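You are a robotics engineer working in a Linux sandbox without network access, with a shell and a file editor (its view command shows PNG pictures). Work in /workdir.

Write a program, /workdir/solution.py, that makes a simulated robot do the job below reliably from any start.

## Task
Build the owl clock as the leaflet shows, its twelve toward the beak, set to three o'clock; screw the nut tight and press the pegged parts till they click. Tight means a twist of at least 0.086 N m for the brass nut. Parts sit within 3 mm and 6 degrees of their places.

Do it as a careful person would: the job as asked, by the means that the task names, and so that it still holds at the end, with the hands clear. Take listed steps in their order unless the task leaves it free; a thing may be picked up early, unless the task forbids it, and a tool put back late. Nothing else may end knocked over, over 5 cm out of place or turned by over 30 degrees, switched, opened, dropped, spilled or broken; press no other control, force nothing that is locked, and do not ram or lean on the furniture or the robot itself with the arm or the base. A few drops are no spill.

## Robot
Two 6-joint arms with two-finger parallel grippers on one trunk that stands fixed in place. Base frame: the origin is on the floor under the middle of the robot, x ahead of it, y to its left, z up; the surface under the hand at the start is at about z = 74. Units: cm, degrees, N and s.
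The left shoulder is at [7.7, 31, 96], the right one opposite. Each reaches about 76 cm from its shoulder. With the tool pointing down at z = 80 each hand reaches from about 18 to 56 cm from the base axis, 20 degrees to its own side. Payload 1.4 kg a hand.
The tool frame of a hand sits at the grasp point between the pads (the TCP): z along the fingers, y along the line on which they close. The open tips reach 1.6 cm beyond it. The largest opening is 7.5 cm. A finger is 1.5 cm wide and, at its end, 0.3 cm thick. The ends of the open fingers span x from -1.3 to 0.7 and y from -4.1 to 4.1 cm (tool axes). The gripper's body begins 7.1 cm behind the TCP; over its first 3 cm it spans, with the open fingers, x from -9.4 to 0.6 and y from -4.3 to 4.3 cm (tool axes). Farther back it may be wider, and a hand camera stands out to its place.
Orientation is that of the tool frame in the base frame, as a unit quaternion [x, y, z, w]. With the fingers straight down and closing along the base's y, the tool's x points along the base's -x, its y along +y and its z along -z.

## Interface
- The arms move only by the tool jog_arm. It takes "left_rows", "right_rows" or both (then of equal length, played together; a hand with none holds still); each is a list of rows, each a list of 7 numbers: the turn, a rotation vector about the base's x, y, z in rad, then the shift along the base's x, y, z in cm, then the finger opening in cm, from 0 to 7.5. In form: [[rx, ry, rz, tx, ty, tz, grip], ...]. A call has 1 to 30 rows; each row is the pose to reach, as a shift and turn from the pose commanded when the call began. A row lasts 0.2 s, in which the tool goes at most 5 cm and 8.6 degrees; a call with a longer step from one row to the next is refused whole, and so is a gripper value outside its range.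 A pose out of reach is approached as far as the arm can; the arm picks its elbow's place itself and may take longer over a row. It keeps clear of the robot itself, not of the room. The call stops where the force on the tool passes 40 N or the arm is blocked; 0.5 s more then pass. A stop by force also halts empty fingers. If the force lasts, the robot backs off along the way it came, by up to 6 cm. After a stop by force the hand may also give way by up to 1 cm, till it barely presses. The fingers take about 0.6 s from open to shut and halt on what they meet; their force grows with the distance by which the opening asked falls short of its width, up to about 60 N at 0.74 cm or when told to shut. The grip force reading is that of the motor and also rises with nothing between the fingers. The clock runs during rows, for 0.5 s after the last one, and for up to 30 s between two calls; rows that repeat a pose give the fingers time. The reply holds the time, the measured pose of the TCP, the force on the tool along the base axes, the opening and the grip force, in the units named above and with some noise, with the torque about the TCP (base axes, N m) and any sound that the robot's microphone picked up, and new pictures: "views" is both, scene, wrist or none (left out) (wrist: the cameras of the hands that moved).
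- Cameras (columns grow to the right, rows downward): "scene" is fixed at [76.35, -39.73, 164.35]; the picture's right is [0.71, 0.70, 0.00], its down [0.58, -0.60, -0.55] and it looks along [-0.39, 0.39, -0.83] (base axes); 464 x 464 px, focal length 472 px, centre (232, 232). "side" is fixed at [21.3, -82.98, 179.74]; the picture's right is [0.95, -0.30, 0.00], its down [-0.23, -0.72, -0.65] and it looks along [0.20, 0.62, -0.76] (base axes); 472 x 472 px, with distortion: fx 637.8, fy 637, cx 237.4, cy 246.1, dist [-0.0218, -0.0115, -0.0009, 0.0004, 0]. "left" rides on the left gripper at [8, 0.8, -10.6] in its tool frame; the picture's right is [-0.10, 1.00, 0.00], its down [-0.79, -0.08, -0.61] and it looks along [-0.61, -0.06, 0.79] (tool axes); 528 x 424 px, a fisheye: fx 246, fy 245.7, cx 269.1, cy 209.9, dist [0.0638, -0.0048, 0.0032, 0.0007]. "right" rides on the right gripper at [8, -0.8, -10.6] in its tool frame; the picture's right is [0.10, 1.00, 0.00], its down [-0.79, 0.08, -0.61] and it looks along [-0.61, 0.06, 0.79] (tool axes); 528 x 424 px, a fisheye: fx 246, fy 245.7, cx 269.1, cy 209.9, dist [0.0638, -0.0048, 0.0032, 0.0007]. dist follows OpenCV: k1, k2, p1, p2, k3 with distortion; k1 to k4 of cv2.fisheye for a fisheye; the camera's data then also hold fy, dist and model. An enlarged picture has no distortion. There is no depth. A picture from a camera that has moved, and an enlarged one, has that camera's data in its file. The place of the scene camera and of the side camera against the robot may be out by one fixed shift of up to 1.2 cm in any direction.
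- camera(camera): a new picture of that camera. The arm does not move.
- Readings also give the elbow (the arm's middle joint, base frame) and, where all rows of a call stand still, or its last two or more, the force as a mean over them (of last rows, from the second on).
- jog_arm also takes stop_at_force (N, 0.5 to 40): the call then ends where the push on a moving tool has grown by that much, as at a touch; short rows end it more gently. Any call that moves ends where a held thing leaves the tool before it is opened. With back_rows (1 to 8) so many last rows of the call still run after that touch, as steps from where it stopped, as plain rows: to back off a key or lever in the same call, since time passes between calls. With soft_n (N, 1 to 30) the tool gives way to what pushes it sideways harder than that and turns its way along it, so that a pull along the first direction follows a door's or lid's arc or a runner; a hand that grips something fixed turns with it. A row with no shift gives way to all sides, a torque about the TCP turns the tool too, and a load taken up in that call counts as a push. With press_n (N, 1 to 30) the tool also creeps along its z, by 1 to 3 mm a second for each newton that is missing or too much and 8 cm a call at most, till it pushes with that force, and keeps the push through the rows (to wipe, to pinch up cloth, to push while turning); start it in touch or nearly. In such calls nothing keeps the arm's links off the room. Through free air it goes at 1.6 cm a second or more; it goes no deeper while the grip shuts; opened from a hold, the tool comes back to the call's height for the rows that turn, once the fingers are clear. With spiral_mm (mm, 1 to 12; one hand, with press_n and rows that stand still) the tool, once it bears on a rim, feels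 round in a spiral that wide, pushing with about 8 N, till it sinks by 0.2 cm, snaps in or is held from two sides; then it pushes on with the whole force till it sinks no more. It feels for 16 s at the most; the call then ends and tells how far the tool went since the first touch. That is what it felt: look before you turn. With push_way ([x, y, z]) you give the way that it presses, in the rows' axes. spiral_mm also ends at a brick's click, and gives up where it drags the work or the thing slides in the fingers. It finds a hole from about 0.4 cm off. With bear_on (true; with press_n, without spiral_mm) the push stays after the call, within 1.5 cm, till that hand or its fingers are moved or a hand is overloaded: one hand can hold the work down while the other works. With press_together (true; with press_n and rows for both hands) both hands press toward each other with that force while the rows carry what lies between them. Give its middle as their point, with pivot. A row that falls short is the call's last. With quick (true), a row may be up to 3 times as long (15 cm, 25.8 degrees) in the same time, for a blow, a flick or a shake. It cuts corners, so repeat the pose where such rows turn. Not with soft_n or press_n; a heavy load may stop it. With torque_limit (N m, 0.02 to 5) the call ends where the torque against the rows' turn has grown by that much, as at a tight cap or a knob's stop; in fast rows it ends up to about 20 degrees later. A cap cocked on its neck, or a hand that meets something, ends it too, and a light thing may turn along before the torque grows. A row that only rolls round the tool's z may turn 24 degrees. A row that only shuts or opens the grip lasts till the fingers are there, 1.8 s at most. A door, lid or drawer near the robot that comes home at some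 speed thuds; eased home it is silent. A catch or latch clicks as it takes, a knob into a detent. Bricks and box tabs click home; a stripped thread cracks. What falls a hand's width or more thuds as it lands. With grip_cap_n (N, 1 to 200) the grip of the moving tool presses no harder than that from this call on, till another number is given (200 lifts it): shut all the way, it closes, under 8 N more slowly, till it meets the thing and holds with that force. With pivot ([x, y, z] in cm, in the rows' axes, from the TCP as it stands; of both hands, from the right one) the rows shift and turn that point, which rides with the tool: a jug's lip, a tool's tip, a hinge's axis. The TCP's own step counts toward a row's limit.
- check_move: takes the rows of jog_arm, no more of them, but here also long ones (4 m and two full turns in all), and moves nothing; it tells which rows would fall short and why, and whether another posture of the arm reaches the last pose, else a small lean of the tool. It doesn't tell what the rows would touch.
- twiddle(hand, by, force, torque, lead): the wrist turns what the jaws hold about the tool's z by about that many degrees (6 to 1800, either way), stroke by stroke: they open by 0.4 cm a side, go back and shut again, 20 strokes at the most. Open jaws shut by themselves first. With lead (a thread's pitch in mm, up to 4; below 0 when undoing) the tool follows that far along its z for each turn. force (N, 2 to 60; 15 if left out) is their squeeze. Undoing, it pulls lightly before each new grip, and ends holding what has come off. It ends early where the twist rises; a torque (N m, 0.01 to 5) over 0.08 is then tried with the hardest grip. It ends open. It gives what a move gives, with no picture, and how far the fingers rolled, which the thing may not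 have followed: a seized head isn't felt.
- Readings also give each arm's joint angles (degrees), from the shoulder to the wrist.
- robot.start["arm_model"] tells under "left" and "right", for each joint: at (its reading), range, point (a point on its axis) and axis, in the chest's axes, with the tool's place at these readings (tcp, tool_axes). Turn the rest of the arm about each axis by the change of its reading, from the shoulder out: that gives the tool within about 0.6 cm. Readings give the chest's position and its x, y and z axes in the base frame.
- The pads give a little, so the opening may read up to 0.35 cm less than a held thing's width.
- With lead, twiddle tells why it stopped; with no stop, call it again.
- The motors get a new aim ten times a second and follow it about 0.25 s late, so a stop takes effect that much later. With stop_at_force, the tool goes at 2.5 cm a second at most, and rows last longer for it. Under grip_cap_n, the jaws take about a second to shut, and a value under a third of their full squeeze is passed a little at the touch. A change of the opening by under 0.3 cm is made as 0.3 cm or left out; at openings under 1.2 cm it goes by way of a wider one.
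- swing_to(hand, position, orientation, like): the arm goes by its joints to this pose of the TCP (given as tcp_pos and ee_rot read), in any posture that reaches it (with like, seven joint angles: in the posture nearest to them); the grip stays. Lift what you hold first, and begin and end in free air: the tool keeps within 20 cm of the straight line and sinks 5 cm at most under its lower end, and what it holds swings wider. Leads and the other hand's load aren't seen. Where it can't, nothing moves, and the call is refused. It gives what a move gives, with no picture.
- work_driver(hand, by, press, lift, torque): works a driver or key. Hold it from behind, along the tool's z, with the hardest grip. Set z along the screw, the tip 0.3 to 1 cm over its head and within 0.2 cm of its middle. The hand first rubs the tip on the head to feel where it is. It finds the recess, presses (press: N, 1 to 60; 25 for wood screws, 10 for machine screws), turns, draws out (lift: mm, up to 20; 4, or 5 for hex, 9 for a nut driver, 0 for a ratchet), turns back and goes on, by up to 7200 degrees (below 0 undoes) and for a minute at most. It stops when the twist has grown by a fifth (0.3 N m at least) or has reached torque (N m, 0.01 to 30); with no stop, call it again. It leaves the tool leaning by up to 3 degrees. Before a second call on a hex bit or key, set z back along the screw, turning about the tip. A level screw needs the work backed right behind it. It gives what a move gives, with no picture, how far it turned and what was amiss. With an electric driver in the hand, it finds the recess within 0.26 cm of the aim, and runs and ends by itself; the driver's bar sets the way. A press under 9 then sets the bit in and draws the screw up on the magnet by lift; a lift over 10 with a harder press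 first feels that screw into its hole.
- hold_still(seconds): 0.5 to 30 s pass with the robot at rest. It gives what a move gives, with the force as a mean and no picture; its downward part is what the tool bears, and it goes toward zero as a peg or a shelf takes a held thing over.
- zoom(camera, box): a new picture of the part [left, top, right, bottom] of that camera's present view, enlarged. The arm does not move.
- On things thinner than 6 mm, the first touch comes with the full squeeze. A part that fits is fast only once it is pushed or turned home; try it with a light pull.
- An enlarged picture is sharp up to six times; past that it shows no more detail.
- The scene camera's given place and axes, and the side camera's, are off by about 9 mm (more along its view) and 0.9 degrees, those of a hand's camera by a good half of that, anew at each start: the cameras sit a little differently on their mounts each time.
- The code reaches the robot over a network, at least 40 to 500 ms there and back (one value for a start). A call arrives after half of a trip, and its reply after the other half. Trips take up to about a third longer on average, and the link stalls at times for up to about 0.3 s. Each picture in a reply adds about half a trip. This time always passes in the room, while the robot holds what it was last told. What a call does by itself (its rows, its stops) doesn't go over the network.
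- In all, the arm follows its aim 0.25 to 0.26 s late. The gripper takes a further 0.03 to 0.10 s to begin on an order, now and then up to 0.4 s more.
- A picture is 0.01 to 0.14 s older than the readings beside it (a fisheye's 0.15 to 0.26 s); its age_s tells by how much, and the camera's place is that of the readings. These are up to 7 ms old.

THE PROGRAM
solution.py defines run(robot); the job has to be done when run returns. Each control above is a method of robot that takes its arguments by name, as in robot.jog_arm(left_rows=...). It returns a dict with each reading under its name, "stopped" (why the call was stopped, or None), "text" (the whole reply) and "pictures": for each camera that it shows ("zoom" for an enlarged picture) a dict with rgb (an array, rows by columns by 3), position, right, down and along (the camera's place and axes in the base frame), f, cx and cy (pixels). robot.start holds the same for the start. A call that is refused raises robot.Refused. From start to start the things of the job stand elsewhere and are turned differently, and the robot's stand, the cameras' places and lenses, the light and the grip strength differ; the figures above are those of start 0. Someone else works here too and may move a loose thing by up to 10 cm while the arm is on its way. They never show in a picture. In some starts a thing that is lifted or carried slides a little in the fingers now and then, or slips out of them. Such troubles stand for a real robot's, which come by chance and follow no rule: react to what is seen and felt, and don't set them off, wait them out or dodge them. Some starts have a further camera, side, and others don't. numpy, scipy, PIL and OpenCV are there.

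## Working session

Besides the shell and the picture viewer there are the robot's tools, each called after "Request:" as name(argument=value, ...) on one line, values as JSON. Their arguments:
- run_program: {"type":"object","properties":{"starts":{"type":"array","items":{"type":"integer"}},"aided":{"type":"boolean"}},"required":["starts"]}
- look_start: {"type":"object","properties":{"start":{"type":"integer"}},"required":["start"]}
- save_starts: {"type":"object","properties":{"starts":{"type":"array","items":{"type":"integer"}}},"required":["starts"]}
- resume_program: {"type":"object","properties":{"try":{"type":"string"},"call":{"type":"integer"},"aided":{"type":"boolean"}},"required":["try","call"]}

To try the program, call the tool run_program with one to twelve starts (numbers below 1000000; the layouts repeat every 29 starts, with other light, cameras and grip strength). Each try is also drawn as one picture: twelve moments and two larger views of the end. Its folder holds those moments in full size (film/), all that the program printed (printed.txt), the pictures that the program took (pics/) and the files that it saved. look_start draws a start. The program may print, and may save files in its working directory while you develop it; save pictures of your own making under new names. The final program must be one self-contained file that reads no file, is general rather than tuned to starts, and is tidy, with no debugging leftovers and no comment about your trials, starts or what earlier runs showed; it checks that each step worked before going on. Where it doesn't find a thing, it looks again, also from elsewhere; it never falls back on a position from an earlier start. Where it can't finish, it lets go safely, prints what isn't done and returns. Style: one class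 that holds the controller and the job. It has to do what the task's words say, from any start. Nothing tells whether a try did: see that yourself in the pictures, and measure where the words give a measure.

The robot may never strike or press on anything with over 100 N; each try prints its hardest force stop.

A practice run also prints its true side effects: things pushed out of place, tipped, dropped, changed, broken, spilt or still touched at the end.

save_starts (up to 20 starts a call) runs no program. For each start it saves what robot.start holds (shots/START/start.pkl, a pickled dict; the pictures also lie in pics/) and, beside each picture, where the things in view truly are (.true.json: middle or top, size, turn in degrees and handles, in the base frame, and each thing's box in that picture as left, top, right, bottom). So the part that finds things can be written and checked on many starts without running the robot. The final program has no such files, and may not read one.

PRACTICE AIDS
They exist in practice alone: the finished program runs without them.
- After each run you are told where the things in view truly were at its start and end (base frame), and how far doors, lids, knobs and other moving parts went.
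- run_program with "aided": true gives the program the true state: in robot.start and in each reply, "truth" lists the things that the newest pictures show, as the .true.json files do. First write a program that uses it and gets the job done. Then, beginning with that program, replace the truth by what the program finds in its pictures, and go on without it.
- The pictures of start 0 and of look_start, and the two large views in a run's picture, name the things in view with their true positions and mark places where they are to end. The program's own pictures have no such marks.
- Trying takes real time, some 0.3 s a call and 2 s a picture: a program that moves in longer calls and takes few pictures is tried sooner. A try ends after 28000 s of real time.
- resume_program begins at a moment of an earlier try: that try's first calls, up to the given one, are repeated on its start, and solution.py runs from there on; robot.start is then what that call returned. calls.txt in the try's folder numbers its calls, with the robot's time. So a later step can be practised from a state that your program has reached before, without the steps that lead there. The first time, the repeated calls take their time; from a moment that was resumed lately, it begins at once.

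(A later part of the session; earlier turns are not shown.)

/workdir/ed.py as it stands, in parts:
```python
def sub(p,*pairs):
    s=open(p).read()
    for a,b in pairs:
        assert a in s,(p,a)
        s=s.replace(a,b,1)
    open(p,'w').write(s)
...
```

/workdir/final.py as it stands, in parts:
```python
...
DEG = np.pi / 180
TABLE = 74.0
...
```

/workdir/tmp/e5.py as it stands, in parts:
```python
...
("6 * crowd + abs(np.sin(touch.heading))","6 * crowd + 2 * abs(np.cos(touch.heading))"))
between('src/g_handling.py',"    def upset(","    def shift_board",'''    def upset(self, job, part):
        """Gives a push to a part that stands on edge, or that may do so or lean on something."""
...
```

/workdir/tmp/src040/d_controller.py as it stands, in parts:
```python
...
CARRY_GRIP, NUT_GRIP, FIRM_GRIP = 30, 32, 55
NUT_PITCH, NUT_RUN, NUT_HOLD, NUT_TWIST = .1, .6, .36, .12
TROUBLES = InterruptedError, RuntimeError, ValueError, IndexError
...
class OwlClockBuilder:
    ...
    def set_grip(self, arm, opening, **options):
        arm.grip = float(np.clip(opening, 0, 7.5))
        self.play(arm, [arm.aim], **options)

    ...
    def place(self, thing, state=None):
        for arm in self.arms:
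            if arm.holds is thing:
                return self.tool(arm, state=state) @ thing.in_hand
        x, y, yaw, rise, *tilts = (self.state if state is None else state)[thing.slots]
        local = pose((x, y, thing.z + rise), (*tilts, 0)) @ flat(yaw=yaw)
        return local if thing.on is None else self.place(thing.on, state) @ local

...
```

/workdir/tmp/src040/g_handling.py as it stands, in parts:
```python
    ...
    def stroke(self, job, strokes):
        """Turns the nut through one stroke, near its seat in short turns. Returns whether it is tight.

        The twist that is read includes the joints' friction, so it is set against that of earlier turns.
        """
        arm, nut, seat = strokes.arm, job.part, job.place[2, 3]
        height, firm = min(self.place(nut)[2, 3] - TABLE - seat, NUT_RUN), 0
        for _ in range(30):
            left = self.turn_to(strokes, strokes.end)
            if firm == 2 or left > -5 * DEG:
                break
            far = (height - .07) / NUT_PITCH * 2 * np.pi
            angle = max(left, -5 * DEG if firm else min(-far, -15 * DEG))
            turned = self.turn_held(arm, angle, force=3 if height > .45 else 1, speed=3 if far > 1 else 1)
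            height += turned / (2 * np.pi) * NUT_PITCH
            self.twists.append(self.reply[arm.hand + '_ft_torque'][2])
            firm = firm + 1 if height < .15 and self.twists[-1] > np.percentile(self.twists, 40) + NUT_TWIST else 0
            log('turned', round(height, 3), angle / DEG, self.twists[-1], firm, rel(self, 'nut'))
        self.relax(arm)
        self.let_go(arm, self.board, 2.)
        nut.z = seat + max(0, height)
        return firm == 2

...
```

```bash
cd /workdir; cat > tmp/e2.py <<'EOF'
from ed import sub
sub('src/g_handling.py', ("""        height, firm = min(self.place(nut)[2, 3] - TABLE - seat, NUT_RUN), 0
""", """        height, firm, twist = min(self.place(nut)[2, 3] - TABLE - seat, NUT_RUN), 0, 0.
"""), ("""            far = (height - .07) / NUT_PITCH * 2 * np.pi
            angle = max(left, -5 * DEG if firm else min(-far, -15 * DEG))
""", """            if .5 < twist / NUT_TWIST < 1 and height < .1:
                self.set_grip(arm, 0, grip_cap_n=FIRM_GRIP)
            far = (height - .09) / NUT_PITCH * 2 * np.pi
            angle = max(left, -5 * DEG if twist > NUT_TWIST / 2 else min(-far, -15 * DEG))
"""), ("""            firm = firm + 1 if height < .15 and self.twists[-1] > np.percentile(self.twists, 40) + NUT_TWIST else 0
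""", """            twist = (self.twists[-1] - np.percentile(self.twists, 40)) * (height < .17)
            firm = firm + 1 if twist > NUT_TWIST else 0
"""))
sub('src/d_controller.py', ("NUT_TWIST = .1, .6, .36, .12", "NUT_TWIST = .1, .6, .36, .15"))
EOF
PYTHONPATH=. python tmp/e2.py; python build.py; cat src/e_planning.py
```

```text
unused globals []
lines 2324 long []

    # -------------------------------------------------------------- keeping clear

    def lying(self, without=None):
        return [thing for thing in self.things
                if thing is not without and all(thing is not arm.holds for arm in self.arms)]

    def relief(self, without=None, margin=.25):
        """A map of the heights of the lying things, each grown by the margin."""
        heights = np.full(MAP_SHAPE, TABLE, 'f4')
        solids = [(apply(self.place(thing), body.corners), body.opaque) for thing in self.lying(without)
                  if without is None or thing.on is not without for body in thing.model]
        for corners, filled in sorted(solids, key=lambda item: item[0][:, 2].max()):
            outline = cv2.convexHull(map_cells(corners).astype('i4')[:, ::-1].copy())
            cv2.drawContours(heights, [outline], 0, float(corners[:, 2].max()), cv2.FILLED if filled else 1)
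        return grown(heights, margin)

    @staticmethod
    def gaps(heights, tools, points):
        """How far points, riding with one tool pose or many, stay above a map of heights."""
        world = points @ np.swapaxes(tools[..., :3, :3], -1, -2) + tools[..., None, :3, 3]
        cells = map_cells(world)
        return world[..., 2] - heights[cells[..., 0], cells[..., 1]]

    def clearance(self, heights, tools, points):
        return self.gaps(heights, tools, points).min(-1)

    @staticmethod
    def hand_points(arm, *gaps):
        """Points on the fingers at these openings, on the gripper's body and on the camera, in the tool's frame."""
        return np.vstack([finger_points(*gaps), GRIPPER_FRONT, apply(arm.mount, stack(box(0, 0, 1.3), -2.6, -1.3, 0))])

    def load_points(self, arm):
        """Points on the hand and on what it holds, in the tool's frame."""
        points = self.hand_points(arm, arm.gap, arm.grip)
        if arm.holds is None:
            return points
        return np.vstack([points] + [apply(arm.holds.in_hand, body.points[::4]) for body in arm.holds.model])

    def park(self, arm):
        self.travel(arm, upright(27, arm.shoulder[1] * 1.5, 94, np.sign(arm.shoulder[1]) * 35 * DEG), 88)

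    def use(self, arm):
        """Gives this arm the table: the other one goes aside. Its stops may have reset this arm's command."""
        if self.working is not arm:
            self.park(self.working)
            self.working, arm.anchored = arm, False

    def route(self, arm, goal, height):
        """The joints' path that rises over what lies on the way, swings across and comes down to the goal."""
        start = self.tool(arm)
        q0, q1 = arm.q, self.joints_for(arm, goal)
        shares = np.linspace(0, 1, int(np.abs(q1 - q0).max() / (2 * DEG)) + 2)
        swing = np.array([forward(arm.shoulder, q0 + share * (q1 - q0)) for share in shares])
        swing[:, :3, 3] += np.c_[1 - shares, shares] @ np.array([start - swing[0], goal - swing[-1]])[:, :3, 3]
        heights = self.relief(margin=1.5)
        if np.linalg.norm((goal - start)[:2, 3]) > 6:
            heights = np.maximum(heights, TABLE + (2.9 if arm.holds else 6.4))
        above = self.clearance(heights, swing, self.load_points(arm))
        height = max(height, (swing[:, 2, 3] - above).max() + 1.3)
        swing[:, 2, 3] = np.interp(shares, (0, 1), (max(height, start[2, 3]), max(height, goal[2, 3])))
        first, last = (raised(T, max(0, height - T[2, 3])) for T in (start, goal))
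        return [*self.line(arm, start, first), *self.joints_for(arm, swing[1:-1]), self.joints_for(arm, last),
                *self.line(arm, last, goal)]

    def travel(self, arm, goal, height=0.):
        """Takes the hand to a goal. Where the arm falls short, it draws in and sets out anew."""
        self.use(arm)
        arm.approaches = 0
        for _ in range(3):
            self.anchor(arm)
            self.glide(arm, self.route(arm, goal, height))
            if not self.cut_short:
                return
            self.anchor(arm)
            self.glide(arm, [arm.q + np.array([0, -14, 12, 2, 0, 0]) * DEG])
        raise InterruptedError('the arm does not get to where it is needed')

    def shift(self, arm, goal, speed=3.5):
        """Goes straight to the goal."""
        self.glide(arm, self.line(arm, self.tool(arm), goal), speed)

    def rise(self, arm, height):
        self.shift(arm, raised(self.tool(arm), height))

    # -------------------------------------------------------------- fine moves

    def play_joints(self, arm, aims, pressing=False):
        aims = np.clip(aims, arm.limits[0] + 1.5 * DEG, arm.limits[1] - 1.5 * DEG)
        self.play(arm, [forward(arm.shoulder, q) for q in aims], pressing)

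    def slopes(self, arm, q):
        """How fast the tool rises as each joint turns."""
        heights = np.array([self.tool(arm, q=q + change)[2, 3] for change in PROBES])
        return (heights[1:] - heights[0]) / TINY

    def approach(self, arm, goal, height):
        """Backs off upward and comes to stand a height above a goal, by the shoulder alone short of it.

        Every joint arrives from its usual side, so that its friction and backlash are known.
        """
        if not arm.anchored:
            self.rise(arm, 1)
            self.anchor(arm)
        if np.linalg.norm(step_between(self.tool(arm), goal)[3:5]) > 3.5 * DEG:
            log('re-aim', step_between(self.tool(arm), goal) / UNITS)
            self.rise(arm, 1.5)
            self.shift(arm, raised(goal, height + 2))
        side = (WAYS < 0).astype(int), np.arange(6)
        q = self.joints_for(arm, goal, WAYS)
        q[1] += height / self.slopes(arm, q)[1]
        end = q + arm.friction[side]
        away = end - WAYS * (RUN_UP + 2 * FRICTION)
        rising = np.where([0, 1, 1, 0, 0, 0], away, backward(arm.shoulder, arm.aim)[0])
        arm.approaches += 1
        rest = end - WAYS * EASE
        self.play_joints(arm, [rising, away, away, *np.linspace(end - WAYS * RUN_UP, end, 6), end, rest, rest])
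        if self.cut_short:
            raise InterruptedError('the arm has no room to work')
        arm.pull = WAYS
        note('approach', (q - arm.q) / DEG, self.landing(arm, goal))
        learned = arm.friction[side] + np.clip(q - arm.q, -.8 * DEG, .8 * DEG) / min(8, .7 + arm.approaches)
        arm.friction[side] = np.clip(learned, WAYS * FRICTION - 1.3 * DEG, WAYS * FRICTION + 1.3 * DEG)

    def landing(self, arm, goal, load=np.eye(4)):
        """How far off the tool, or a load in it, will be when the shoulder alone has brought it down to a goal."""
        q = arm.q.copy()
        for _ in range(2):
            q[1] += (goal - self.tool(arm, q=q) @ load)[2, 3] / self.slopes(arm, q)[1]
        return (self.tool(arm, q=q) @ load - goal)[:2, 3]

    def dip(self, arm, depth):
        """Lowers the tool by the shoulder alone, while friction holds the other joints."""
        rest = backward(arm.shoulder, arm.aim)[0]
        end = rest.copy()
        end[1] = max(rest[1], arm.q[1] + arm.friction[0, 1]) - depth / self.slopes(arm, arm.q)[1]
        self.play_joints(arm, [*np.linspace(rest, end, 7)[1:], end])

    def come_down(self, arm, goal, height, wide=.2, deep=.33):
        """After an approach, lowers the tool to the goal; anew where it would land too wide or has sunk too deep."""
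        for attempt in range(9):
            if np.linalg.norm(self.landing(arm, goal)) < wide + .025 * attempt:
                for share in (.9, 1, 1):
                    depth = (self.tool(arm) - goal)[2, 3]
                    if depth > .07:
                        self.dip(arm, share * depth - max(0, depth - 2) / 5)
                note('down', (goal - self.tool(arm))[:3, 3])
                if (goal - self.tool(arm))[2, 3] < deep:
                    return
            self.approach(arm, goal, height)
        raise InterruptedError('the hand does not settle where it should')

    def strain(self, arm, force, q):
        """By how much each motor has to be set off from its joint to press straight down with a force."""
        return -force * self.slopes(arm, q) / 100 / STIFFNESS

    def push(self, arm, force):
        lead = np.where(WAYS > 0, *arm.friction) * [.4, 1, 1, 1, .4, .4]
        start, end = backward(arm.shoulder, arm.aim)[0], arm.q + lead + self.strain(arm, force, arm.q)
        self.play_joints(arm, [*np.linspace(start, end, 5)[1:], end], pressing=True)

    def relax(self, arm):
        """Takes the push off."""
        self.play_joints(arm, np.linspace(backward(arm.shoulder, arm.aim)[0], arm.q, 5)[1:], pressing=True)

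    # -------------------------------------------------------------- planning

    def eased(self, part):
        """A part's place, but higher if it lies tilted: a fingertip may then graze the ground."""
        return raised(self.place(part), .3 * part.tilted)

    def opening(self, part, grasp):
        """The widest opening with which the fingers come down round a part, clear of the things beside it."""
        for spare in (6.5, 5., 3.5, 2., 1.1)[0 if part.kind == 'movement' else 3:]:
            gap, heights = min(7.5, grasp.width + spare), self.relief(part, min(.5, spare / 4))
            if self.clearance(heights, self.eased(part) @ grasp.tool, finger_points(gap)) > .05:
                return gap
        return grasp.width + TIGHT_SPARE

    def grasp_costs(self, arm, grasps, places, maps, spare):
        """For a part lying at each of the places, what each grasp costs; inf where it can't be done."""
        tools = places[..., None, :, :] @ np.array([grasp.tool for grasp in grasps])
        room = np.minimum(self.room(arm, tools), self.room(arm, raised(tools, 3)) + .1)
        costs = np.where(room > 0, 4 * (1 - np.minimum(room, 1)) ** 2, np.inf)
        for index, grasp in enumerate(grasps):
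            points = self.hand_points(arm, grasp.width, min(7.5, grasp.width + spare))
            for heights, penalty in zip(maps, (np.inf, 1.5)):
                open_ = np.isfinite(costs[..., index])
                if open_.any():
                    blocked = self.clearance(heights, tools[..., index, :, :][open_], points) < .05
                    costs[..., index][open_] += np.where(blocked, penalty, 0)
        return costs

    @staticmethod
    def fitting_costs(grasps):
        return np.array([grasp.cost + ((grasp.lean / DEG - 5) / 10) ** 2 for grasp in grasps])

    def goal_of(self, job):
        """Where a step's part belongs. The parts on the shaft are centred on the movement."""
        goal = self.place(self.board) @ job.place
        if job.top > 6:
            goal[:2, 3] = self.place(self.named('movement')[0])[:2, 3]
        return goal

    def named(self, kind):
        return [thing for thing in self.things if own_kind(thing.kind) == kind]

    def placing_costs(self, arm, job, part):
        """What each grasp costs at a step's place, and the turn that a round part should have there."""
        grasps = GRASPS[job.kind]
        maps = [self.relief(part, margin) for margin in (.2, .5)]
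        costs = self.grasp_costs(arm, grasps, self.goal_of(job)[None], maps, .9)[0]
        costs += self.fitting_costs(grasps)
        if job.kind == 'nut':
            strokes = self.plan_strokes(self.goal_of(job))
            costs += [abs(wrap(self.heading(self.goal_of(job) @ grasp.tool) - strokes.start + .3))
                      if strokes.arm is arm and strokes.lean == grasp.lean else np.inf for grasp in grasps]
        turns = np.zeros(len(grasps))
        if job.kind in ROUND:
            best = costs.reshape(-1, len(LEANS)).argmin(0) * len(LEANS) + np.arange(len(LEANS))
            best = np.resize(best, len(grasps))
            turns = np.array([grasps[b].heading - grasp.heading for b, grasp in zip(best, grasps)])
            costs = costs[best]
        return costs, turns

    def free_spots(self, part, yaws):
        """Poses on the table, between the things, where the part could be laid down, and if possible none failed."""
        outlines = [apply(self.place(thing), body.corners)[:, :2] for thing in self.things for body in thing.model]
        self.known_table = cv2.convexHull(np.vstack(outlines + [self.known_table]).astype('f4'))[:, 0]
        spots = np.array([flat(x, y, TABLE, yaw) for x in np.arange(24, 56, 2.) for y in np.arange(-34, 56, 2.)
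                          if cv2.pointPolygonTest(self.known_table, (x, y), True) > 3 for yaw in yaws])
        points = np.vstack([body.points[::3] for body in part.model] + [np.zeros((1, 3))]) * [1, 1, 0]
        free = self.clearance(self.relief(part, 1.6), spots, points) > -.01
        good = free & np.all(np.linalg.norm(spots[:, None, :2, 3] - self.bad_spots, axis=2) > 6, axis=1)
        return spots[good if good.any() else free]

    def surroundings(self, part):
        """The maps of heights that a hand at a part must and should keep clear of."""
        return [self.relief(part, margin) for margin in (.3, .9)]

    def picking_costs(self, arm, job, part, maps):
        """What each grasp costs where the part lies. Once dragging has been tried, tight ones are allowed."""
        grasps, here = GRASPS[part.kind], self.eased(part)
        tries = [sum(hand is arm and tried is grasp for hand, tried in job.tried) for grasp in grasps]
        costs = self.grasp_costs(arm, grasps, here[None], maps, 1.1)[0]
        if job.drags:
            tight = self.grasp_costs(arm, grasps, here[None], [self.relief(part, 0)], TIGHT_SPARE)[0]
            costs = np.minimum(costs, tight + 12)
        return costs + 1.5 * np.array(tries)

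    def plan(self, job, part):
        """The cheapest next move for a part: to its place, or to a spot where it can be taken anew."""
        if part.kind != job.kind:
            return min((self.plan_righting(arm, job, part) for arm in self.arms), key=lambda plan: plan.cost)
        grasps, here, maps = GRASPS[job.kind], self.place(part), self.surroundings(part)
        plans, picks, ends = [], [], []
        for arm in self.arms:
            picking = self.picking_costs(arm, job, part, maps)
            placing, turns = self.placing_costs(arm, job, part)
            best = (picking + placing).argmin()
            plans.append(Record(cost=picking[best] + placing[best], arm=arm, part=part, grasp=grasps[best],
                                turn=turns[best], spot=None))
            picking += [grasp.cost / 3 + (grasp.lean / DEG / 35) ** 2 + 2 * (grasp.lean > 48 * DEG) for grasp in grasps]
            picks += [(picking[k], arm, grasps[k]) for k in picking.argsort()[:5] if np.isfinite(picking[k])]
            ends += [(placing[k], arm, grasps[k]) for k in placing.argsort()[:24] if np.isfinite(placing[k])]
        least = min((end[0] for end in ends), default=np.inf) + REGRASP_COST
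        if picks and min(plan.cost for plan in plans) > least:
            spots = self.free_spots(part, [0] if part.kind in ROUND else np.arange(0, 360, 20) * DEG)
            onward = np.min([cost + self.grasp_costs(arm, [grasp], spots, maps, 1.1)[:, 0]
                             for cost, arm, grasp in ends], axis=0)
            onward += np.linalg.norm(spots[:, :2, 3] - here[:2, 3], axis=1) / 60
            order = onward.argsort()[:400]
            for cost, arm, grasp in picks:
                yaws = np.arange(0, 360, 30) * DEG if job.kind in ROUND else np.zeros(1)
                turned = spots[order, None] @ spin(2, yaws)
                total = cost + onward[order, None] + self.grasp_costs(arm, [grasp], turned, maps, 1.1)[..., 0]
                best = np.unravel_index(total.argmin(), total.shape)
                plans.append(Record(cost=total[best] + REGRASP_COST, arm=arm, part=part, grasp=grasp,
                                    turn=0., spot=turned[best]))
        return min(plans, key=lambda plan: plan.cost)

    def plan_righting(self, arm, job, part):
        """The move that turns a fallen part toward upright by a quarter or more, or else lays it better for that."""
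        maps, grasps = self.surroundings(part), GRASPS[part.kind]
        picking = self.picking_costs(arm, job, part, maps) + [grasp.cost for grasp in grasps]
        turning = np.array([grasp.lean < 0 for grasp in grasps])
        spots = self.free_spots(part, np.arange(0, 360, 20) * DEG)
        distances, plans = np.linalg.norm((spots - self.place(part))[:, :2, 3], axis=1), []
        for best in (np.where(turning == wanted, picking, np.inf).argmin() for wanted in (True, False)):
            grasp = grasps[best]
            ends, again = [grasp], grasps[0]
            if turning[best]:
                leans = SETTING_LEANS if job.kind in FLAT else SETTING_LEANS[:1]
                ends, again = [setting_grasp(part.model, grasp, lean) for lean in leans], grasp
            costs = self.grasp_costs(arm, [*ends, again], spots, maps, 1.1)
            later = costs[:, -1].clip(0, 3) if turning[best] else 2 * costs[:, -1] + 7
            costs = costs[:, :-1] + (later + distances / 30)[:, None] - .5 * np.arange(len(ends))
            spot, end = np.unravel_index(costs.argmin(), costs.shape)
            plans.append(Record(cost=picking[best] + costs.min(), arm=arm, part=part, grasp=grasp,
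                                spot=spots[spot] @ ends[end].tool @ inverse(grasp.tool)))
        return min(plans, key=lambda plan: plan.cost)

    def plan_sweep(self, corners, ways, height, part=None):
        """The arm and the tool's two end poses for pushing a thing at a height, in the freest of some directions."""
        heights, plans = self.relief(part, .5), []
        ground = (corners[:, 2] - self.gaps(self.relief(part, 0), np.eye(4), corners)).min()
        touches, top = touch_table(0, 0, ground + height, 0.), corners[corners[:, 2] > corners[:, 2].max() - .9]
        for way, arm in itertools.product(ways, self.arms):
            along = flat(*top.mean(0)[:2], 0, way)
            behind = apply(inverse(along), corners)[:, 0].min()
            places = np.array([along @ flat(behind + ahead) for ahead in (-2, 0, 2.5)])
            crowd = (self.gaps(heights, pose(3 * along[:3, 0]), corners) < -.3).mean()
            costs = self.grasp_costs(arm, touches, places, [heights], 0).max(0)
            costs += [6 * crowd + 2 * abs(np.cos(touch.heading)) + touch.lean ** 2 for touch in touches]
            start, end = places[::2] @ touches[costs.argmin()].tool
            plans.append(Record(cost=costs.min(), arm=arm, way=way, start=start, end=end))
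        return min(plans, key=lambda plan: plan.cost)

    def plan_drag(self, job, part):
        """The arm, the touch and the free way by which a part is best slid to where it can be taken, or None."""
        here, grasps, maps = self.place(part), GRASPS[part.kind], self.surroundings(part)
        footprint = np.vstack([body.points[::3] for body in part.model]) * [1, 1, 0]
        bare, plans = self.relief(part, 0), []
        for way in np.arange(0, 360, 20) * DEG:
            spots = np.array([pose(length * flat(yaw=way)[:3, 0]) @ here for length in range(15)])
            overlaps = (self.gaps(bare, spots, footprint) < -.3).sum(1)
            spots = spots[np.logical_and.accumulate(overlaps <= overlaps[0] + 1)][::2]
            if len(spots) < 2:
                continue
            ease = np.min([np.minimum((self.grasp_costs(arm, grasps, raised(spots, .3 * part.tilted), maps, 1.1)
                                       + self.fitting_costs(grasps) / 3).min(1),
                                      8 + np.linalg.norm(spots[:, :2, 3] - arm.shoulder[:2], axis=1) / 8)
                           for arm in self.arms], axis=0)
            ends = 2 * ease + .2 * np.arange(len(spots)) + 4 * sum(abs(wrap(way - tried)) < .5 for tried in job.drags)
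            ends[2:] += 2 * np.logical_or.accumulate(self.clearance(maps[1], spots[2:], footprint) < -.3)
            touches = drag_touches(part.model, way - yaw_of(here))
            for arm in self.arms:
                costs = np.maximum.accumulate(self.grasp_costs(arm, touches, spots, maps, 0)) + ends[:, None]
                costs = costs[1:] + [touch.cost for touch in touches]
                spot, touch = np.unravel_index(costs.argmin(), costs.shape)
                plans.append(Record(cost=costs.min(), arm=arm, touch=touches[touch], way=way, spot=spots[spot + 1]))
        return min((plan for plan in plans if np.isfinite(plan.cost)), key=lambda plan: plan.cost, default=None)

    def working_costs(self, places):
        """For the board at each of the places, how hard its pegs are to reach."""
        return sum(np.min([self.grasp_costs(arm, GRASPS[job.kind], places @ job.place, [], 0)
                           + self.fitting_costs(GRASPS[job.kind]) for arm in self.arms], axis=(0, 2)).clip(0, 99)
                   for job in self.steps if job.kind != 'face' and job.part is None)

    def plan_board_shift(self):
        """The arm, grasp and spot for a small shift of the board that brings far pegs within reach, or None."""
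        here, grasps, heights = self.place(self.board), GRASPS['board'], self.relief(self.board, .8)
        present = self.working_costs(here[None])[0]
        log('working cost', present)
        if present < 70:
            return None
        middle = flat(*middle_of(self.board.model))
        outline = np.vstack([body.points[::3] for body in self.board.model[:4]]) * [1, 1, 0]
        ways = np.array([[here @ middle @ flat(share * x, share * y, 0, share * turn * DEG) @ inverse(middle)
                          for share in (.4, .7, 1)] for x, y in np.vstack([circle(4, 12), circle(2, 6), [0, 0]])
                         for turn in range(-24, 25, 8)])
        spots = ways[self.clearance(heights, ways, outline).min(1) > -.01, -1]
        if not len(spots):
            return None
        costs = np.array([self.grasp_costs(arm, grasps, spots, [heights], 1.1)
                          + self.grasp_costs(arm, grasps, here[None], [heights], 1.1) for arm in self.arms])
        costs += self.fitting_costs(grasps) / 3 + self.working_costs(spots)[:, None]
        arm, spot, grasp = np.unravel_index(costs.argmin(), costs.shape)
        log('after shift', costs.min(), six(inverse(here @ middle) @ spots[spot] @ middle), grasps[grasp].lean / DEG)
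        return Record(arm=self.arms[arm], grasp=grasps[grasp], spot=spots[spot]) if costs.min() < present else None
```

Request:
run_program(starts=[66,67,68,69,70,71,72,91], aided=true)

```text
start 66: the program ran to its end; ended at 1580 s after 854 calls; force stops 0; side effects: none; picture: runs/042_start66/film.png
truly, at the start (base frame, cm): owl board middle [50.8, 14.0, 75.4], turned -85.0 degrees; clock face middle [66.2, 36.7, 74.7], turned -110.0 degrees; eye disc middle [48.9, -30.3, 74.4], turned -22.0 degrees; eye disc middle [41.5, -3.8, 74.4], turned -170.0 degrees; clock movement middle [44.7, 57.2, 76.6], turned -153.0 degrees; brass nut middle [42.5, 32.7, 74.4], turned 8.0 degrees; hour hand middle [65.0, 49.4, 74.4], turned 48.0 degrees; minute hand middle [46.2, 42.4, 74.4], turned 104.0 degrees; centre cap middle [51.3, 37.8, 74.5], turned 18.0 degrees; owl wing middle [60.4, -5.4, 74.4], turned -114.0 degrees; owl pupil middle [49.0, -19.0, 74.7], turned -10.0 degrees; owl foot middle [30.9, 7.3, 74.5], turned 44.0 degrees; owl wing middle [62.3, -15.7, 74.4], turned 64.0 degrees; owl pupil middle [41.2, -16.9, 74.7], turned -89.0 degrees; owl foot middle [35.3, -20.1, 74.5], turned 147.0 degrees; owl beak middle [36.9, -10.1, 74.6], turned -116.0 degrees
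truly, at the end (base frame, cm): owl board middle [50.9, 14.0, 75.4], turned -85.0 degrees; clock face middle [47.0, 13.6, 77.5], turned -84.0 degrees; eye disc middle [58.1, 18.2, 75.7], turned 18.0 degrees; eye disc middle [58.7, 11.0, 75.7], turned 165.0 degrees; clock movement middle [47.6, 13.7, 77.8], turned -85.0 degrees; brass nut middle [46.9, 13.6, 77.6], turned 73.0 degrees; hour hand middle [47.0, 12.3, 78.5], turned -85.0 degrees; minute hand middle [49.0, 13.8, 79.4], turned -86.0 degrees; centre cap middle [46.9, 13.6, 80.4], turned -68.0 degrees; owl wing middle [46.1, 22.4, 75.7], turned -85.0 degrees; owl pupil middle [58.1, 18.2, 76.8], turned 39.0 degrees; owl foot middle [38.8, 9.5, 75.7], turned -85.0 degrees; owl wing middle [47.6, 4.9, 75.7], turned -85.0 degrees; owl pupil middle [58.7, 11.0, 76.8], turned -38.0 degrees; owl foot middle [38.2, 16.3, 75.7], turned -85.0 degrees; owl beak middle [54.7, 14.3, 75.8], turned -85.0 degrees
[321] Setback: the eye is not where it was.
[475] Setback: the movement has left the fingers.
[852] The owl clock is built.
[854] END {'wing': [[1.2, 0.0], [1.2, 0.0]], 'foot': [[1.2, 0.0], [1.2, 0.0]], 'beak': [[1.2, 0.0]], 'eye': [[1.2, 103.0], [1.2, -110.0]], 'pupil': [[2.1, 124.0], [2.1, 47.0]], 'movement': [[1.2, 0.0]], 'face': [[2.8, 1.0]], 'nut': [[3.2, 158.0]], 'hour': [[4.1, -90.0]], 'minute': [[5.0, -1.0]], 'cap': [[5.8, 17.0]]}

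start 67: the program ran to its end; ended at 1651 s after 729 calls; force stops 0; side effects: none; picture: runs/042_start67/film.png
truly, at the start (base frame, cm): owl board middle [41.2, 6.9, 75.4], turned -87.0 degrees; clock face middle [47.4, 54.6, 74.7], turned 62.0 degrees; eye disc middle [33.0, -17.2, 74.4], turned -131.0 degrees; eye disc middle [43.9, -43.6, 74.4], turned -15.0 degrees; clock movement middle [42.6, 27.9, 76.6], turned -115.0 degrees; brass nut middle [29.5, 48.4, 74.4], turned 16.0 degrees; hour hand middle [63.2, 27.3, 74.4], turned 38.0 degrees; minute hand middle [30.7, 25.9, 74.4], turned -82.0 degrees; centre cap middle [36.9, 36.0, 74.5], turned -11.0 degrees; owl wing middle [62.3, 0.1, 74.4], turned 145.0 degrees; owl pupil middle [37.6, -32.7, 74.7], turned 159.0 degrees; owl foot middle [47.4, -21.9, 74.5], turned 101.0 degrees; owl wing middle [69.5, -23.6, 74.4], turned 156.0 degrees; owl pupil middle [49.1, -33.2, 74.7], turned -125.0 degrees; owl foot middle [33.7, -44.5, 74.5], turned 50.0 degrees; owl beak middle [42.6, -31.4, 74.6], turned -59.0 degrees
truly, at the end (base frame, cm): owl board middle [41.2, 6.8, 75.4], turned -87.0 degrees; clock face middle [37.2, 6.6, 77.5], turned -85.0 degrees; eye disc middle [48.8, 3.6, 75.7], turned -143.0 degrees; eye disc middle [48.5, 10.8, 75.7], turned -132.0 degrees; clock movement middle [37.9, 6.7, 77.8], turned -87.0 degrees; brass nut middle [37.2, 6.6, 77.6], turned 47.0 degrees; hour hand middle [37.3, 5.3, 78.5], turned -88.0 degrees; minute hand middle [39.3, 6.7, 79.4], turned -87.0 degrees; centre cap middle [37.2, 6.6, 80.4], turned -99.0 degrees; owl wing middle [37.6, -2.2, 75.7], turned -87.0 degrees; owl pupil middle [48.9, 3.6, 76.8], turned -169.0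 degrees; owl foot middle [28.6, 9.6, 75.7], turned -87.0 degrees; owl wing middle [36.7, 15.4, 75.7], turned -87.0 degrees; owl pupil middle [48.5, 10.8, 76.8], turned 117.0 degrees; owl foot middle [28.9, 2.8, 75.7], turned -87.0 degrees; owl beak middle [45.0, 7.0, 75.8], turned -87.0 degrees
[726] The owl clock is built.
[729] END {'wing': [[1.2, 0.0], [1.2, 0.0]], 'foot': [[1.2, 0.0], [1.2, 0.0]], 'beak': [[1.2, 0.0]], 'eye': [[1.2, -56.0], [1.2, -45.0]], 'pupil': [[2.1, -82.0], [2.1, -156.0]], 'movement': [[1.2, 0.0]], 'face': [[2.8, 2.0]], 'nut': [[3.2, 134.0]], 'hour': [[4.1, -91.0]], 'minute': [[5.0, 0.0]], 'cap': [[5.8, -12.0]]}

start 68: the program ran to its end; ended at 1872 s after 888 calls; force stops 0; side effects: none; picture: runs/042_start68/film.png
truly, at the start (base frame, cm): owl board middle [52.3, 9.9, 75.4], turned -97.0 degrees; clock face middle [61.4, 37.2, 74.7], turned 81.0 degrees; eye disc middle [72.7, -35.8, 74.4], turned 44.0 degrees; eye disc middle [53.9, -23.8, 74.4], turned -58.0 degrees; clock movement middle [47.7, 31.0, 76.6], turned -160.0 degrees; brass nut middle [37.9, 34.4, 74.4], turned -30.0 degrees; hour hand middle [39.7, 51.3, 74.4], turned 105.0 degrees; minute hand middle [38.8, 40.9, 74.4], turned 153.0 degrees; centre cap middle [59.7, 27.2, 74.5], turned 120.0 degrees; owl wing middle [66.2, -12.1, 74.4], turned -111.0 degrees; owl pupil middle [69.5, -23.6, 74.7], turned -88.0 degrees; owl foot middle [54.7, -15.9, 74.5], turned -104.0 degrees; owl wing middle [45.9, -12.9, 74.4], turned 74.0 degrees; owl pupil middle [37.2, -25.1, 74.7], turned 59.0 degrees; owl foot middle [61.3, -27.7, 74.5], turned -138.0 degrees; owl beak middle [61.9, -19.7, 74.6], turned 20.0 degrees
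truly, at the end (base frame, cm): owl board middle [52.0, 9.9, 75.4], turned -97.0 degrees; clock face middle [48.2, 10.4, 77.5], turned -95.0 degrees; eye disc middle [60.0, 12.6, 75.7], turned 67.0 degrees; eye disc middle [59.1, 5.4, 75.7], turned -22.0 degrees; clock movement middle [48.8, 10.3, 77.8], turned -97.0 degrees; brass nut middle [48.1, 10.4, 77.6], turned -32.0 degrees; hour hand middle [48.0, 9.0, 78.5], turned -96.0 degrees; minute hand middle [50.2, 10.1, 79.4], turned -97.0 degrees; centre cap middle [48.1, 10.4, 80.4], turned 22.0 degrees; owl wing middle [49.0, 19.1, 75.7], turned -97.0 degrees; owl pupil middle [60.0, 12.6, 76.8], turned -63.0 degrees; owl foot middle [39.3, 8.0, 75.7], turned -97.0 degrees; owl wing middle [47.0, 1.7, 75.7], turned -97.0 degrees; owl pupil middle [59.1, 5.5, 76.8], turned 97.0 degrees; owl foot middle [40.1, 14.8, 75.7], turned -97.0 degrees; owl beak middle [55.8, 9.5, 75.8], turned -97.0 degrees
[885] The owl clock is built.
[888] END {'wing': [[1.2, 0.0], [1.2, 0.0]], 'foot': [[1.2, 0.0], [1.2, 0.0]], 'beak': [[1.2, 0.0]], 'eye': [[1.2, 164.0], [1.2, 75.0]], 'pupil': [[2.1, 34.0], [2.1, -166.0]], 'movement': [[1.2, 0.0]], 'face': [[2.8, 2.0]], 'nut': [[3.2, 65.0]], 'hour': [[4.1, -89.0]], 'minute': [[5.0, 0.0]], 'cap': [[5.8, 119.0]]}

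start 69: the program ran to its end; ended at 1408 s after 763 calls; force stops 0; side effects: none; picture: runs/042_start69/film.png
truly, at the start (base frame, cm): owl board middle [49.0, 5.0, 75.4], turned -90.0 degrees; clock face middle [47.4, 29.1, 74.7], turned -104.0 degrees; eye disc middle [69.6, 15.1, 74.4], turned 124.0 degrees; eye disc middle [69.9, -39.2, 74.4], turned 160.0 degrees; clock movement middle [44.4, 51.6, 76.6], turned 43.0 degrees; brass nut middle [32.6, 21.0, 74.4], turned -132.0 degrees; hour hand middle [34.5, 42.2, 74.4], turned 38.0 degrees; minute hand middle [57.8, 28.1, 74.4], turned 14.0 degrees; centre cap middle [73.8, 23.6, 74.5], turned 147.0 degrees; owl wing middle [52.2, -14.0, 74.4], turned -76.0 degrees; owl pupil middle [37.6, -21.1, 74.7], turned -175.0 degrees; owl foot middle [42.8, -11.1, 74.5], turned -72.0 degrees; owl wing middle [55.1, -27.9, 74.4], turned 44.0 degrees; owl pupil middle [66.3, -16.9, 74.7], turned 91.0 degrees; owl foot middle [37.4, -32.0, 74.5], turned 144.0 degrees; owl beak middle [41.3, -39.2, 74.6], turned -111.0 degrees
truly, at the end (base frame, cm): owl board middle [49.0, 5.0, 75.4], turned -90.0 degrees; clock face middle [45.0, 4.9, 77.5], turned -89.0 degrees; eye disc middle [56.6, 1.4, 75.7], turned 100.0 degrees; eye disc middle [56.6, 8.6, 75.7], turned 145.0 degrees; clock movement middle [45.7, 5.0, 77.8], turned -90.0 degrees; brass nut middle [45.0, 5.0, 77.6], turned -80.0 degrees; hour hand middle [45.1, 3.6, 78.5], turned -90.0 degrees; minute hand middle [47.1, 5.0, 79.4], turned -90.0 degrees; centre cap middle [45.0, 5.0, 80.4], turned 146.0 degrees; owl wing middle [44.9, -3.8, 75.7], turned -90.0 degrees; owl pupil middle [56.5, 1.4, 76.8], turned -145.0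 degrees; owl foot middle [36.6, 8.4, 75.7], turned -90.0 degrees; owl wing middle [45.0, 13.8, 75.7], turned -90.0 degrees; owl pupil middle [56.6, 8.6, 76.8], turned 121.0 degrees; owl foot middle [36.6, 1.6, 75.7], turned -90.0 degrees; owl beak middle [52.8, 5.0, 75.8], turned -90.0 degrees
[761] The owl clock is built.
[763] END {'wing': [[1.2, 0.0], [1.2, 0.0]], 'foot': [[1.2, 0.0], [1.2, 0.0]], 'beak': [[1.2, 0.0]], 'eye': [[1.2, -170.0], [1.2, -125.0]], 'pupil': [[2.1, -55.0], [2.1, -149.0]], 'movement': [[1.2, 0.0]], 'face': [[2.8, 1.0]], 'nut': [[3.2, 10.0]], 'hour': [[4.1, -90.0]], 'minute': [[5.0, 0.0]], 'cap': [[5.8, -124.0]]}

start 70: the program ran to its end; ended at 1983 s after 951 calls; force stops 0; side effects: none; picture: runs/042_start70/film.png
truly, at the start (base frame, cm): owl board middle [47.0, 5.1, 75.4], turned 1.0 degrees; clock face middle [52.2, 37.9, 74.7], turned -155.0 degrees; eye disc middle [69.0, -16.6, 74.4], turned -10.0 degrees; eye disc middle [64.1, -6.5, 74.4], turned -64.0 degrees; clock movement middle [37.2, 29.9, 76.6], turned 9.0 degrees; brass nut middle [32.2, 37.8, 74.4], turned 171.0 degrees; hour hand middle [39.2, 51.7, 74.4], turned -135.0 degrees; minute hand middle [30.4, 19.9, 74.4], turned -30.0 degrees; centre cap middle [37.6, 22.4, 74.5], turned 95.0 degrees; owl wing middle [37.2, -36.0, 74.4], turned 102.0 degrees; owl pupil middle [39.4, -27.9, 74.7], turned -76.0 degrees; owl foot middle [38.4, -22.3, 74.5], turned -60.0 degrees; owl wing middle [68.6, -32.9, 74.4], turned -145.0 degrees; owl pupil middle [34.0, -15.1, 74.7], turned 34.0 degrees; owl foot middle [48.2, -16.0, 74.5], turned -87.0 degrees; owl beak middle [47.9, -22.8, 74.6], turned 16.0 degrees
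truly, at the end (base frame, cm): owl board middle [46.6, 5.2, 75.4], turned 0.0 degrees; clock face middle [46.7, 1.2, 77.5], turned 0.0 degrees; eye disc middle [42.9, 12.7, 75.7], turned -10.0 degrees; eye disc middle [50.1, 12.8, 75.7], turned -56.0 degrees; clock movement middle [46.6, 1.9, 77.8], turned 1.0 degrees; brass nut middle [46.6, 1.2, 77.6], turned 71.0 degrees; hour hand middle [48.0, 1.3, 78.5], turned 1.0 degrees; minute hand middle [46.6, 3.3, 79.4], turned 0.0 degrees; centre cap middle [46.6, 1.2, 80.4], turned -39.0 degrees; owl wing middle [55.4, 1.2, 75.7], turned 1.0 degrees; owl pupil middle [42.9, 12.7, 76.8], turned -74.0 degrees; owl foot middle [50.1, -7.2, 75.7], turned 0.0 degrees; owl wing middle [37.8, 1.1, 75.7], turned 1.0 degrees; owl pupil middle [50.1, 12.8, 76.8], turned 96.0 degrees; owl foot middle [43.3, -7.2, 75.7], turned 0.0 degrees; owl beak middle [46.6, 9.0, 75.8], turned 1.0 degrees
[471] Setback: the movement has not gone onto its peg.
[513] Setback: the movement has not gone onto its peg.
[948] The owl clock is built.
[951] END {'wing': [[1.2, 1.0], [1.2, 1.0]], 'foot': [[1.2, 0.0], [1.2, 0.0]], 'beak': [[1.2, 1.0]], 'eye': [[1.2, -10.0], [1.2, -56.0]], 'pupil': [[2.1, -74.0], [2.1, 96.0]], 'movement': [[1.2, 1.0]], 'face': [[2.8, 0.0]], 'nut': [[3.2, 71.0]], 'hour': [[4.1, -89.0]], 'minute': [[5.0, 0.0]], 'cap': [[5.8, -39.0]]}

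start 71: the program ran to its end; ended at 1755 s after 962 calls; force stops 0; side effects: none; picture: runs/042_start71/film.png
truly, at the start (base frame, cm): owl board middle [44.9, 18.3, 75.4], turned -79.0 degrees; clock face middle [65.2, 47.8, 74.7], turned 40.0 degrees; eye disc middle [55.9, -15.3, 74.4], turned -98.0 degrees; eye disc middle [36.2, -22.9, 74.4], turned 103.0 degrees; clock movement middle [47.7, 64.0, 76.6], turned 57.0 degrees; brass nut middle [29.0, 37.1, 74.4], turned -163.0 degrees; hour hand middle [39.4, 54.5, 74.4], turned 100.0 degrees; minute hand middle [44.5, 42.1, 74.4], turned 83.0 degrees; centre cap middle [48.8, 56.1, 74.5], turned 113.0 degrees; owl wing middle [55.8, -7.0, 74.4], turned -105.0 degrees; owl pupil middle [49.2, -25.3, 74.7], turned 25.0 degrees; owl foot middle [46.1, -31.8, 74.5], turned -126.0 degrees; owl wing middle [39.9, -13.4, 74.4], turned 44.0 degrees; owl pupil middle [55.4, 0.1, 74.7], turned 37.0 degrees; owl foot middle [30.3, -6.3, 74.5], turned 126.0 degrees; owl beak middle [43.4, -0.8, 74.6], turned -53.0 degrees
truly, at the end (base frame, cm): owl board middle [45.4, 18.3, 75.4], turned -78.0 degrees; clock face middle [41.5, 17.5, 77.5], turned -76.0 degrees; eye disc middle [52.1, 23.3, 75.7], turned 138.0 degrees; eye disc middle [53.5, 16.2, 75.7], turned 172.0 degrees; clock movement middle [42.3, 17.6, 77.8], turned -78.0 degrees; brass nut middle [41.6, 17.5, 77.6], turned -147.0 degrees; hour hand middle [41.8, 16.1, 78.5], turned -79.0 degrees; minute hand middle [43.6, 17.9, 79.4], turned -79.0 degrees; centre cap middle [41.6, 17.5, 80.4], turned -101.0 degrees; owl wing middle [39.7, 26.1, 75.7], turned -78.0 degrees; owl pupil middle [53.6, 16.2, 76.8], turned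 97.0 degrees; owl foot middle [32.6, 19.1, 75.7], turned -78.0 degrees; owl wing middle [43.2, 8.8, 75.7], turned -78.0 degrees; owl pupil middle [52.1, 23.3, 76.8], turned -86.0 degrees; owl foot middle [34.0, 12.4, 75.7], turned -79.0 degrees; owl beak middle [49.2, 19.0, 75.8], turned -79.0 degrees
[602] Setback: the face has not gone onto its peg.
[859] Setback: the hour is not where it was.
[960] The owl clock is built.
[962] END {'wing': [[1.2, 0.0], [1.2, 0.0]], 'foot': [[1.2, 0.0], [1.2, -1.0]], 'beak': [[1.2, -1.0]], 'eye': [[1.2, -144.0], [1.2, -110.0]], 'pupil': [[2.1, 175.0], [2.1, -8.0]], 'movement': [[1.2, 0.0]], 'face': [[2.8, 2.0]], 'nut': [[3.2, -69.0]], 'hour': [[4.1, -91.0]], 'minute': [[5.0, -1.0]], 'cap': [[5.8, -23.0]]}

start 72: the program ran to its end; ended at 1915 s after 850 calls; force stops 0; side effects: none; picture: runs/042_start72/film.png
truly, at the start (base frame, cm): owl board middle [39.0, 10.0, 75.4], turned -90.0 degrees; clock face middle [44.2, 30.7, 74.7], turned 2.0 degrees; eye disc middle [40.9, -11.0, 74.4], turned 149.0 degrees; eye disc middle [38.0, -20.3, 74.4], turned 133.0 degrees; clock movement middle [30.7, 35.9, 76.6], turned 113.0 degrees; brass nut middle [42.6, 47.3, 74.4], turned -133.0 degrees; hour hand middle [34.8, 47.4, 74.4], turned 73.0 degrees; minute hand middle [57.4, 43.0, 74.4], turned -28.0 degrees; centre cap middle [33.8, 28.2, 74.5], turned -65.0 degrees; owl wing middle [35.1, -36.9, 74.4], turned 26.0 degrees; owl pupil middle [48.8, -15.5, 74.7], turned -116.0 degrees; owl foot middle [24.8, -11.1, 74.5], turned 108.0 degrees; owl wing middle [58.1, -12.7, 74.4], turned -177.0 degrees; owl pupil middle [58.8, -23.9, 74.7], turned 15.0 degrees; owl foot middle [33.4, -8.0, 74.5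], turned 173.0 degrees; owl beak middle [30.5, -27.4, 74.6], turned 123.0 degrees
truly, at the end (base frame, cm): owl board middle [39.0, 9.9, 75.4], turned -90.0 degrees; clock face middle [35.1, 10.0, 77.5], turned -90.0 degrees; eye disc middle [46.5, 13.6, 75.7], turned 104.0 degrees; eye disc middle [46.5, 6.3, 75.7], turned 148.0 degrees; clock movement middle [35.7, 9.9, 77.8], turned -90.0 degrees; brass nut middle [35.0, 9.9, 77.6], turned -89.0 degrees; hour hand middle [35.0, 8.6, 78.5], turned -90.0 degrees; minute hand middle [37.1, 9.9, 79.4], turned -90.0 degrees; centre cap middle [35.0, 9.9, 80.4], turned -158.0 degrees; owl wing middle [34.9, 1.1, 75.7], turned -90.0 degrees; owl pupil middle [46.5, 6.3, 76.8], turned -70.0 degrees; owl foot middle [26.6, 13.3, 75.7], turned -90.0 degrees; owl wing middle [34.9, 18.7, 75.7], turned -90.0 degrees; owl pupil middle [46.5, 13.5, 76.8], turned -134.0 degrees; owl foot middle [26.6, 6.5, 75.7], turned -90.0 degrees; owl beak middle [42.8, 9.9, 75.8], turned -90.0 degrees
[81] Setback: the wing is not where it was.
[663] Setback: the hour is not where it was.
[695] Setback: the hour lies a little elsewhere.
[701] Setback: the hour is not where it was.
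[710] Setback: the hour is not where it was.
[753] Setback: the hour has slid in the fingers.
[848] The owl clock is built.
[850] END {'wing': [[1.2, 0.0], [1.2, 0.0]], 'foot': [[1.2, 0.0], [1.2, 0.0]], 'beak': [[1.2, 0.0]], 'eye': [[1.2, -166.0], [1.2, -122.0]], 'pupil': [[2.1, 20.0], [2.1, -44.0]], 'movement': [[1.2, 0.0]], 'face': [[2.8, 0.0]], 'nut': [[3.2, 1.0]], 'hour': [[4.1, -90.0]], 'minute': [[5.0, 0.0]], 'cap': [[5.8, -68.0]]}

start 91: the program ran to its end; ended at 1583 s after 854 calls; force stops 0; side effects: none; picture: runs/042_start91/film.png
truly, at the start (base frame, cm): owl board middle [57.4, 9.4, 75.4], turned 1.0 degrees; clock face middle [57.7, 41.2, 74.7], turned -102.0 degrees; eye disc middle [58.2, -37.5, 74.4], turned 53.0 degrees; eye disc middle [41.3, -15.4, 74.4], turned 40.0 degrees; clock movement middle [39.5, 60.3, 76.6], turned -166.0 degrees; brass nut middle [45.3, 37.1, 74.4], turned -137.0 degrees; hour hand middle [39.2, 40.3, 74.4], turned 57.0 degrees; minute hand middle [54.6, 27.4, 74.4], turned -81.0 degrees; centre cap middle [42.2, 23.6, 74.5], turned -87.0 degrees; owl wing middle [67.9, -27.7, 74.4], turned 27.0 degrees; owl pupil middle [61.4, -13.6, 74.7], turned 146.0 degrees; owl foot middle [39.2, -30.9, 74.5], turned 99.0 degrees; owl wing middle [52.5, -12.5, 74.4], turned 107.0 degrees; owl pupil middle [41.7, -25.6, 74.7], turned 70.0 degrees; owl foot middle [55.6, -29.7, 74.5], turned 67.0 degrees; owl beak middle [33.2, -29.8, 74.6], turned -30.0 degrees
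truly, at the end (base frame, cm): owl board middle [53.2, 8.8, 75.4], turned -22.0 degrees; clock face middle [51.8, 5.0, 77.5], turned -22.0 degrees; eye disc middle [52.7, 17.1, 75.7], turned -13.0 degrees; eye disc middle [59.4, 14.4, 75.7], turned 78.0 degrees; clock movement middle [52.0, 5.7, 77.8], turned -21.0 degrees; brass nut middle [51.8, 5.1, 77.6], turned 103.0 degrees; hour hand middle [53.0, 4.6, 78.5], turned -21.0 degrees; minute hand middle [52.5, 7.0, 79.4], turned -21.0 degrees; centre cap middle [51.8, 5.1, 80.4], turned -3.0 degrees; owl wing middle [43.6, 8.2, 75.7], turned -22.0 degrees; owl pupil middle [52.7, 17.1, 76.8], turned 95.0 degrees; owl foot middle [51.8, -4.0, 75.7], turned -22.0 degrees; owl wing middle [60.0, 1.8, 75.6], turned -21.0 degrees; owl pupil middle [59.4, 14.4, 76.8], turned 109.0 degrees; owl foot middle [45.5, -1.5, 75.7], turned -22.0 degrees; owl beak middle [54.7, 12.3, 75.8], turned -21.0 degrees
[852] The owl clock is built.
[854] END {'wing': [[1.2, 0.0], [1.2, 1.0]], 'foot': [[1.2, 0.0], [1.2, 0.0]], 'beak': [[1.2, 1.0]], 'eye': [[1.2, 9.0], [1.2, 100.0]], 'pupil': [[2.1, 117.0], [2.1, 131.0]], 'movement': [[1.2, 1.0]], 'face': [[2.8, 0.0]], 'nut': [[3.2, 125.0]], 'hour': [[4.1, -89.0]], 'minute': [[5.0, 1.0]], 'cap': [[5.8, 19.0]]}
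```

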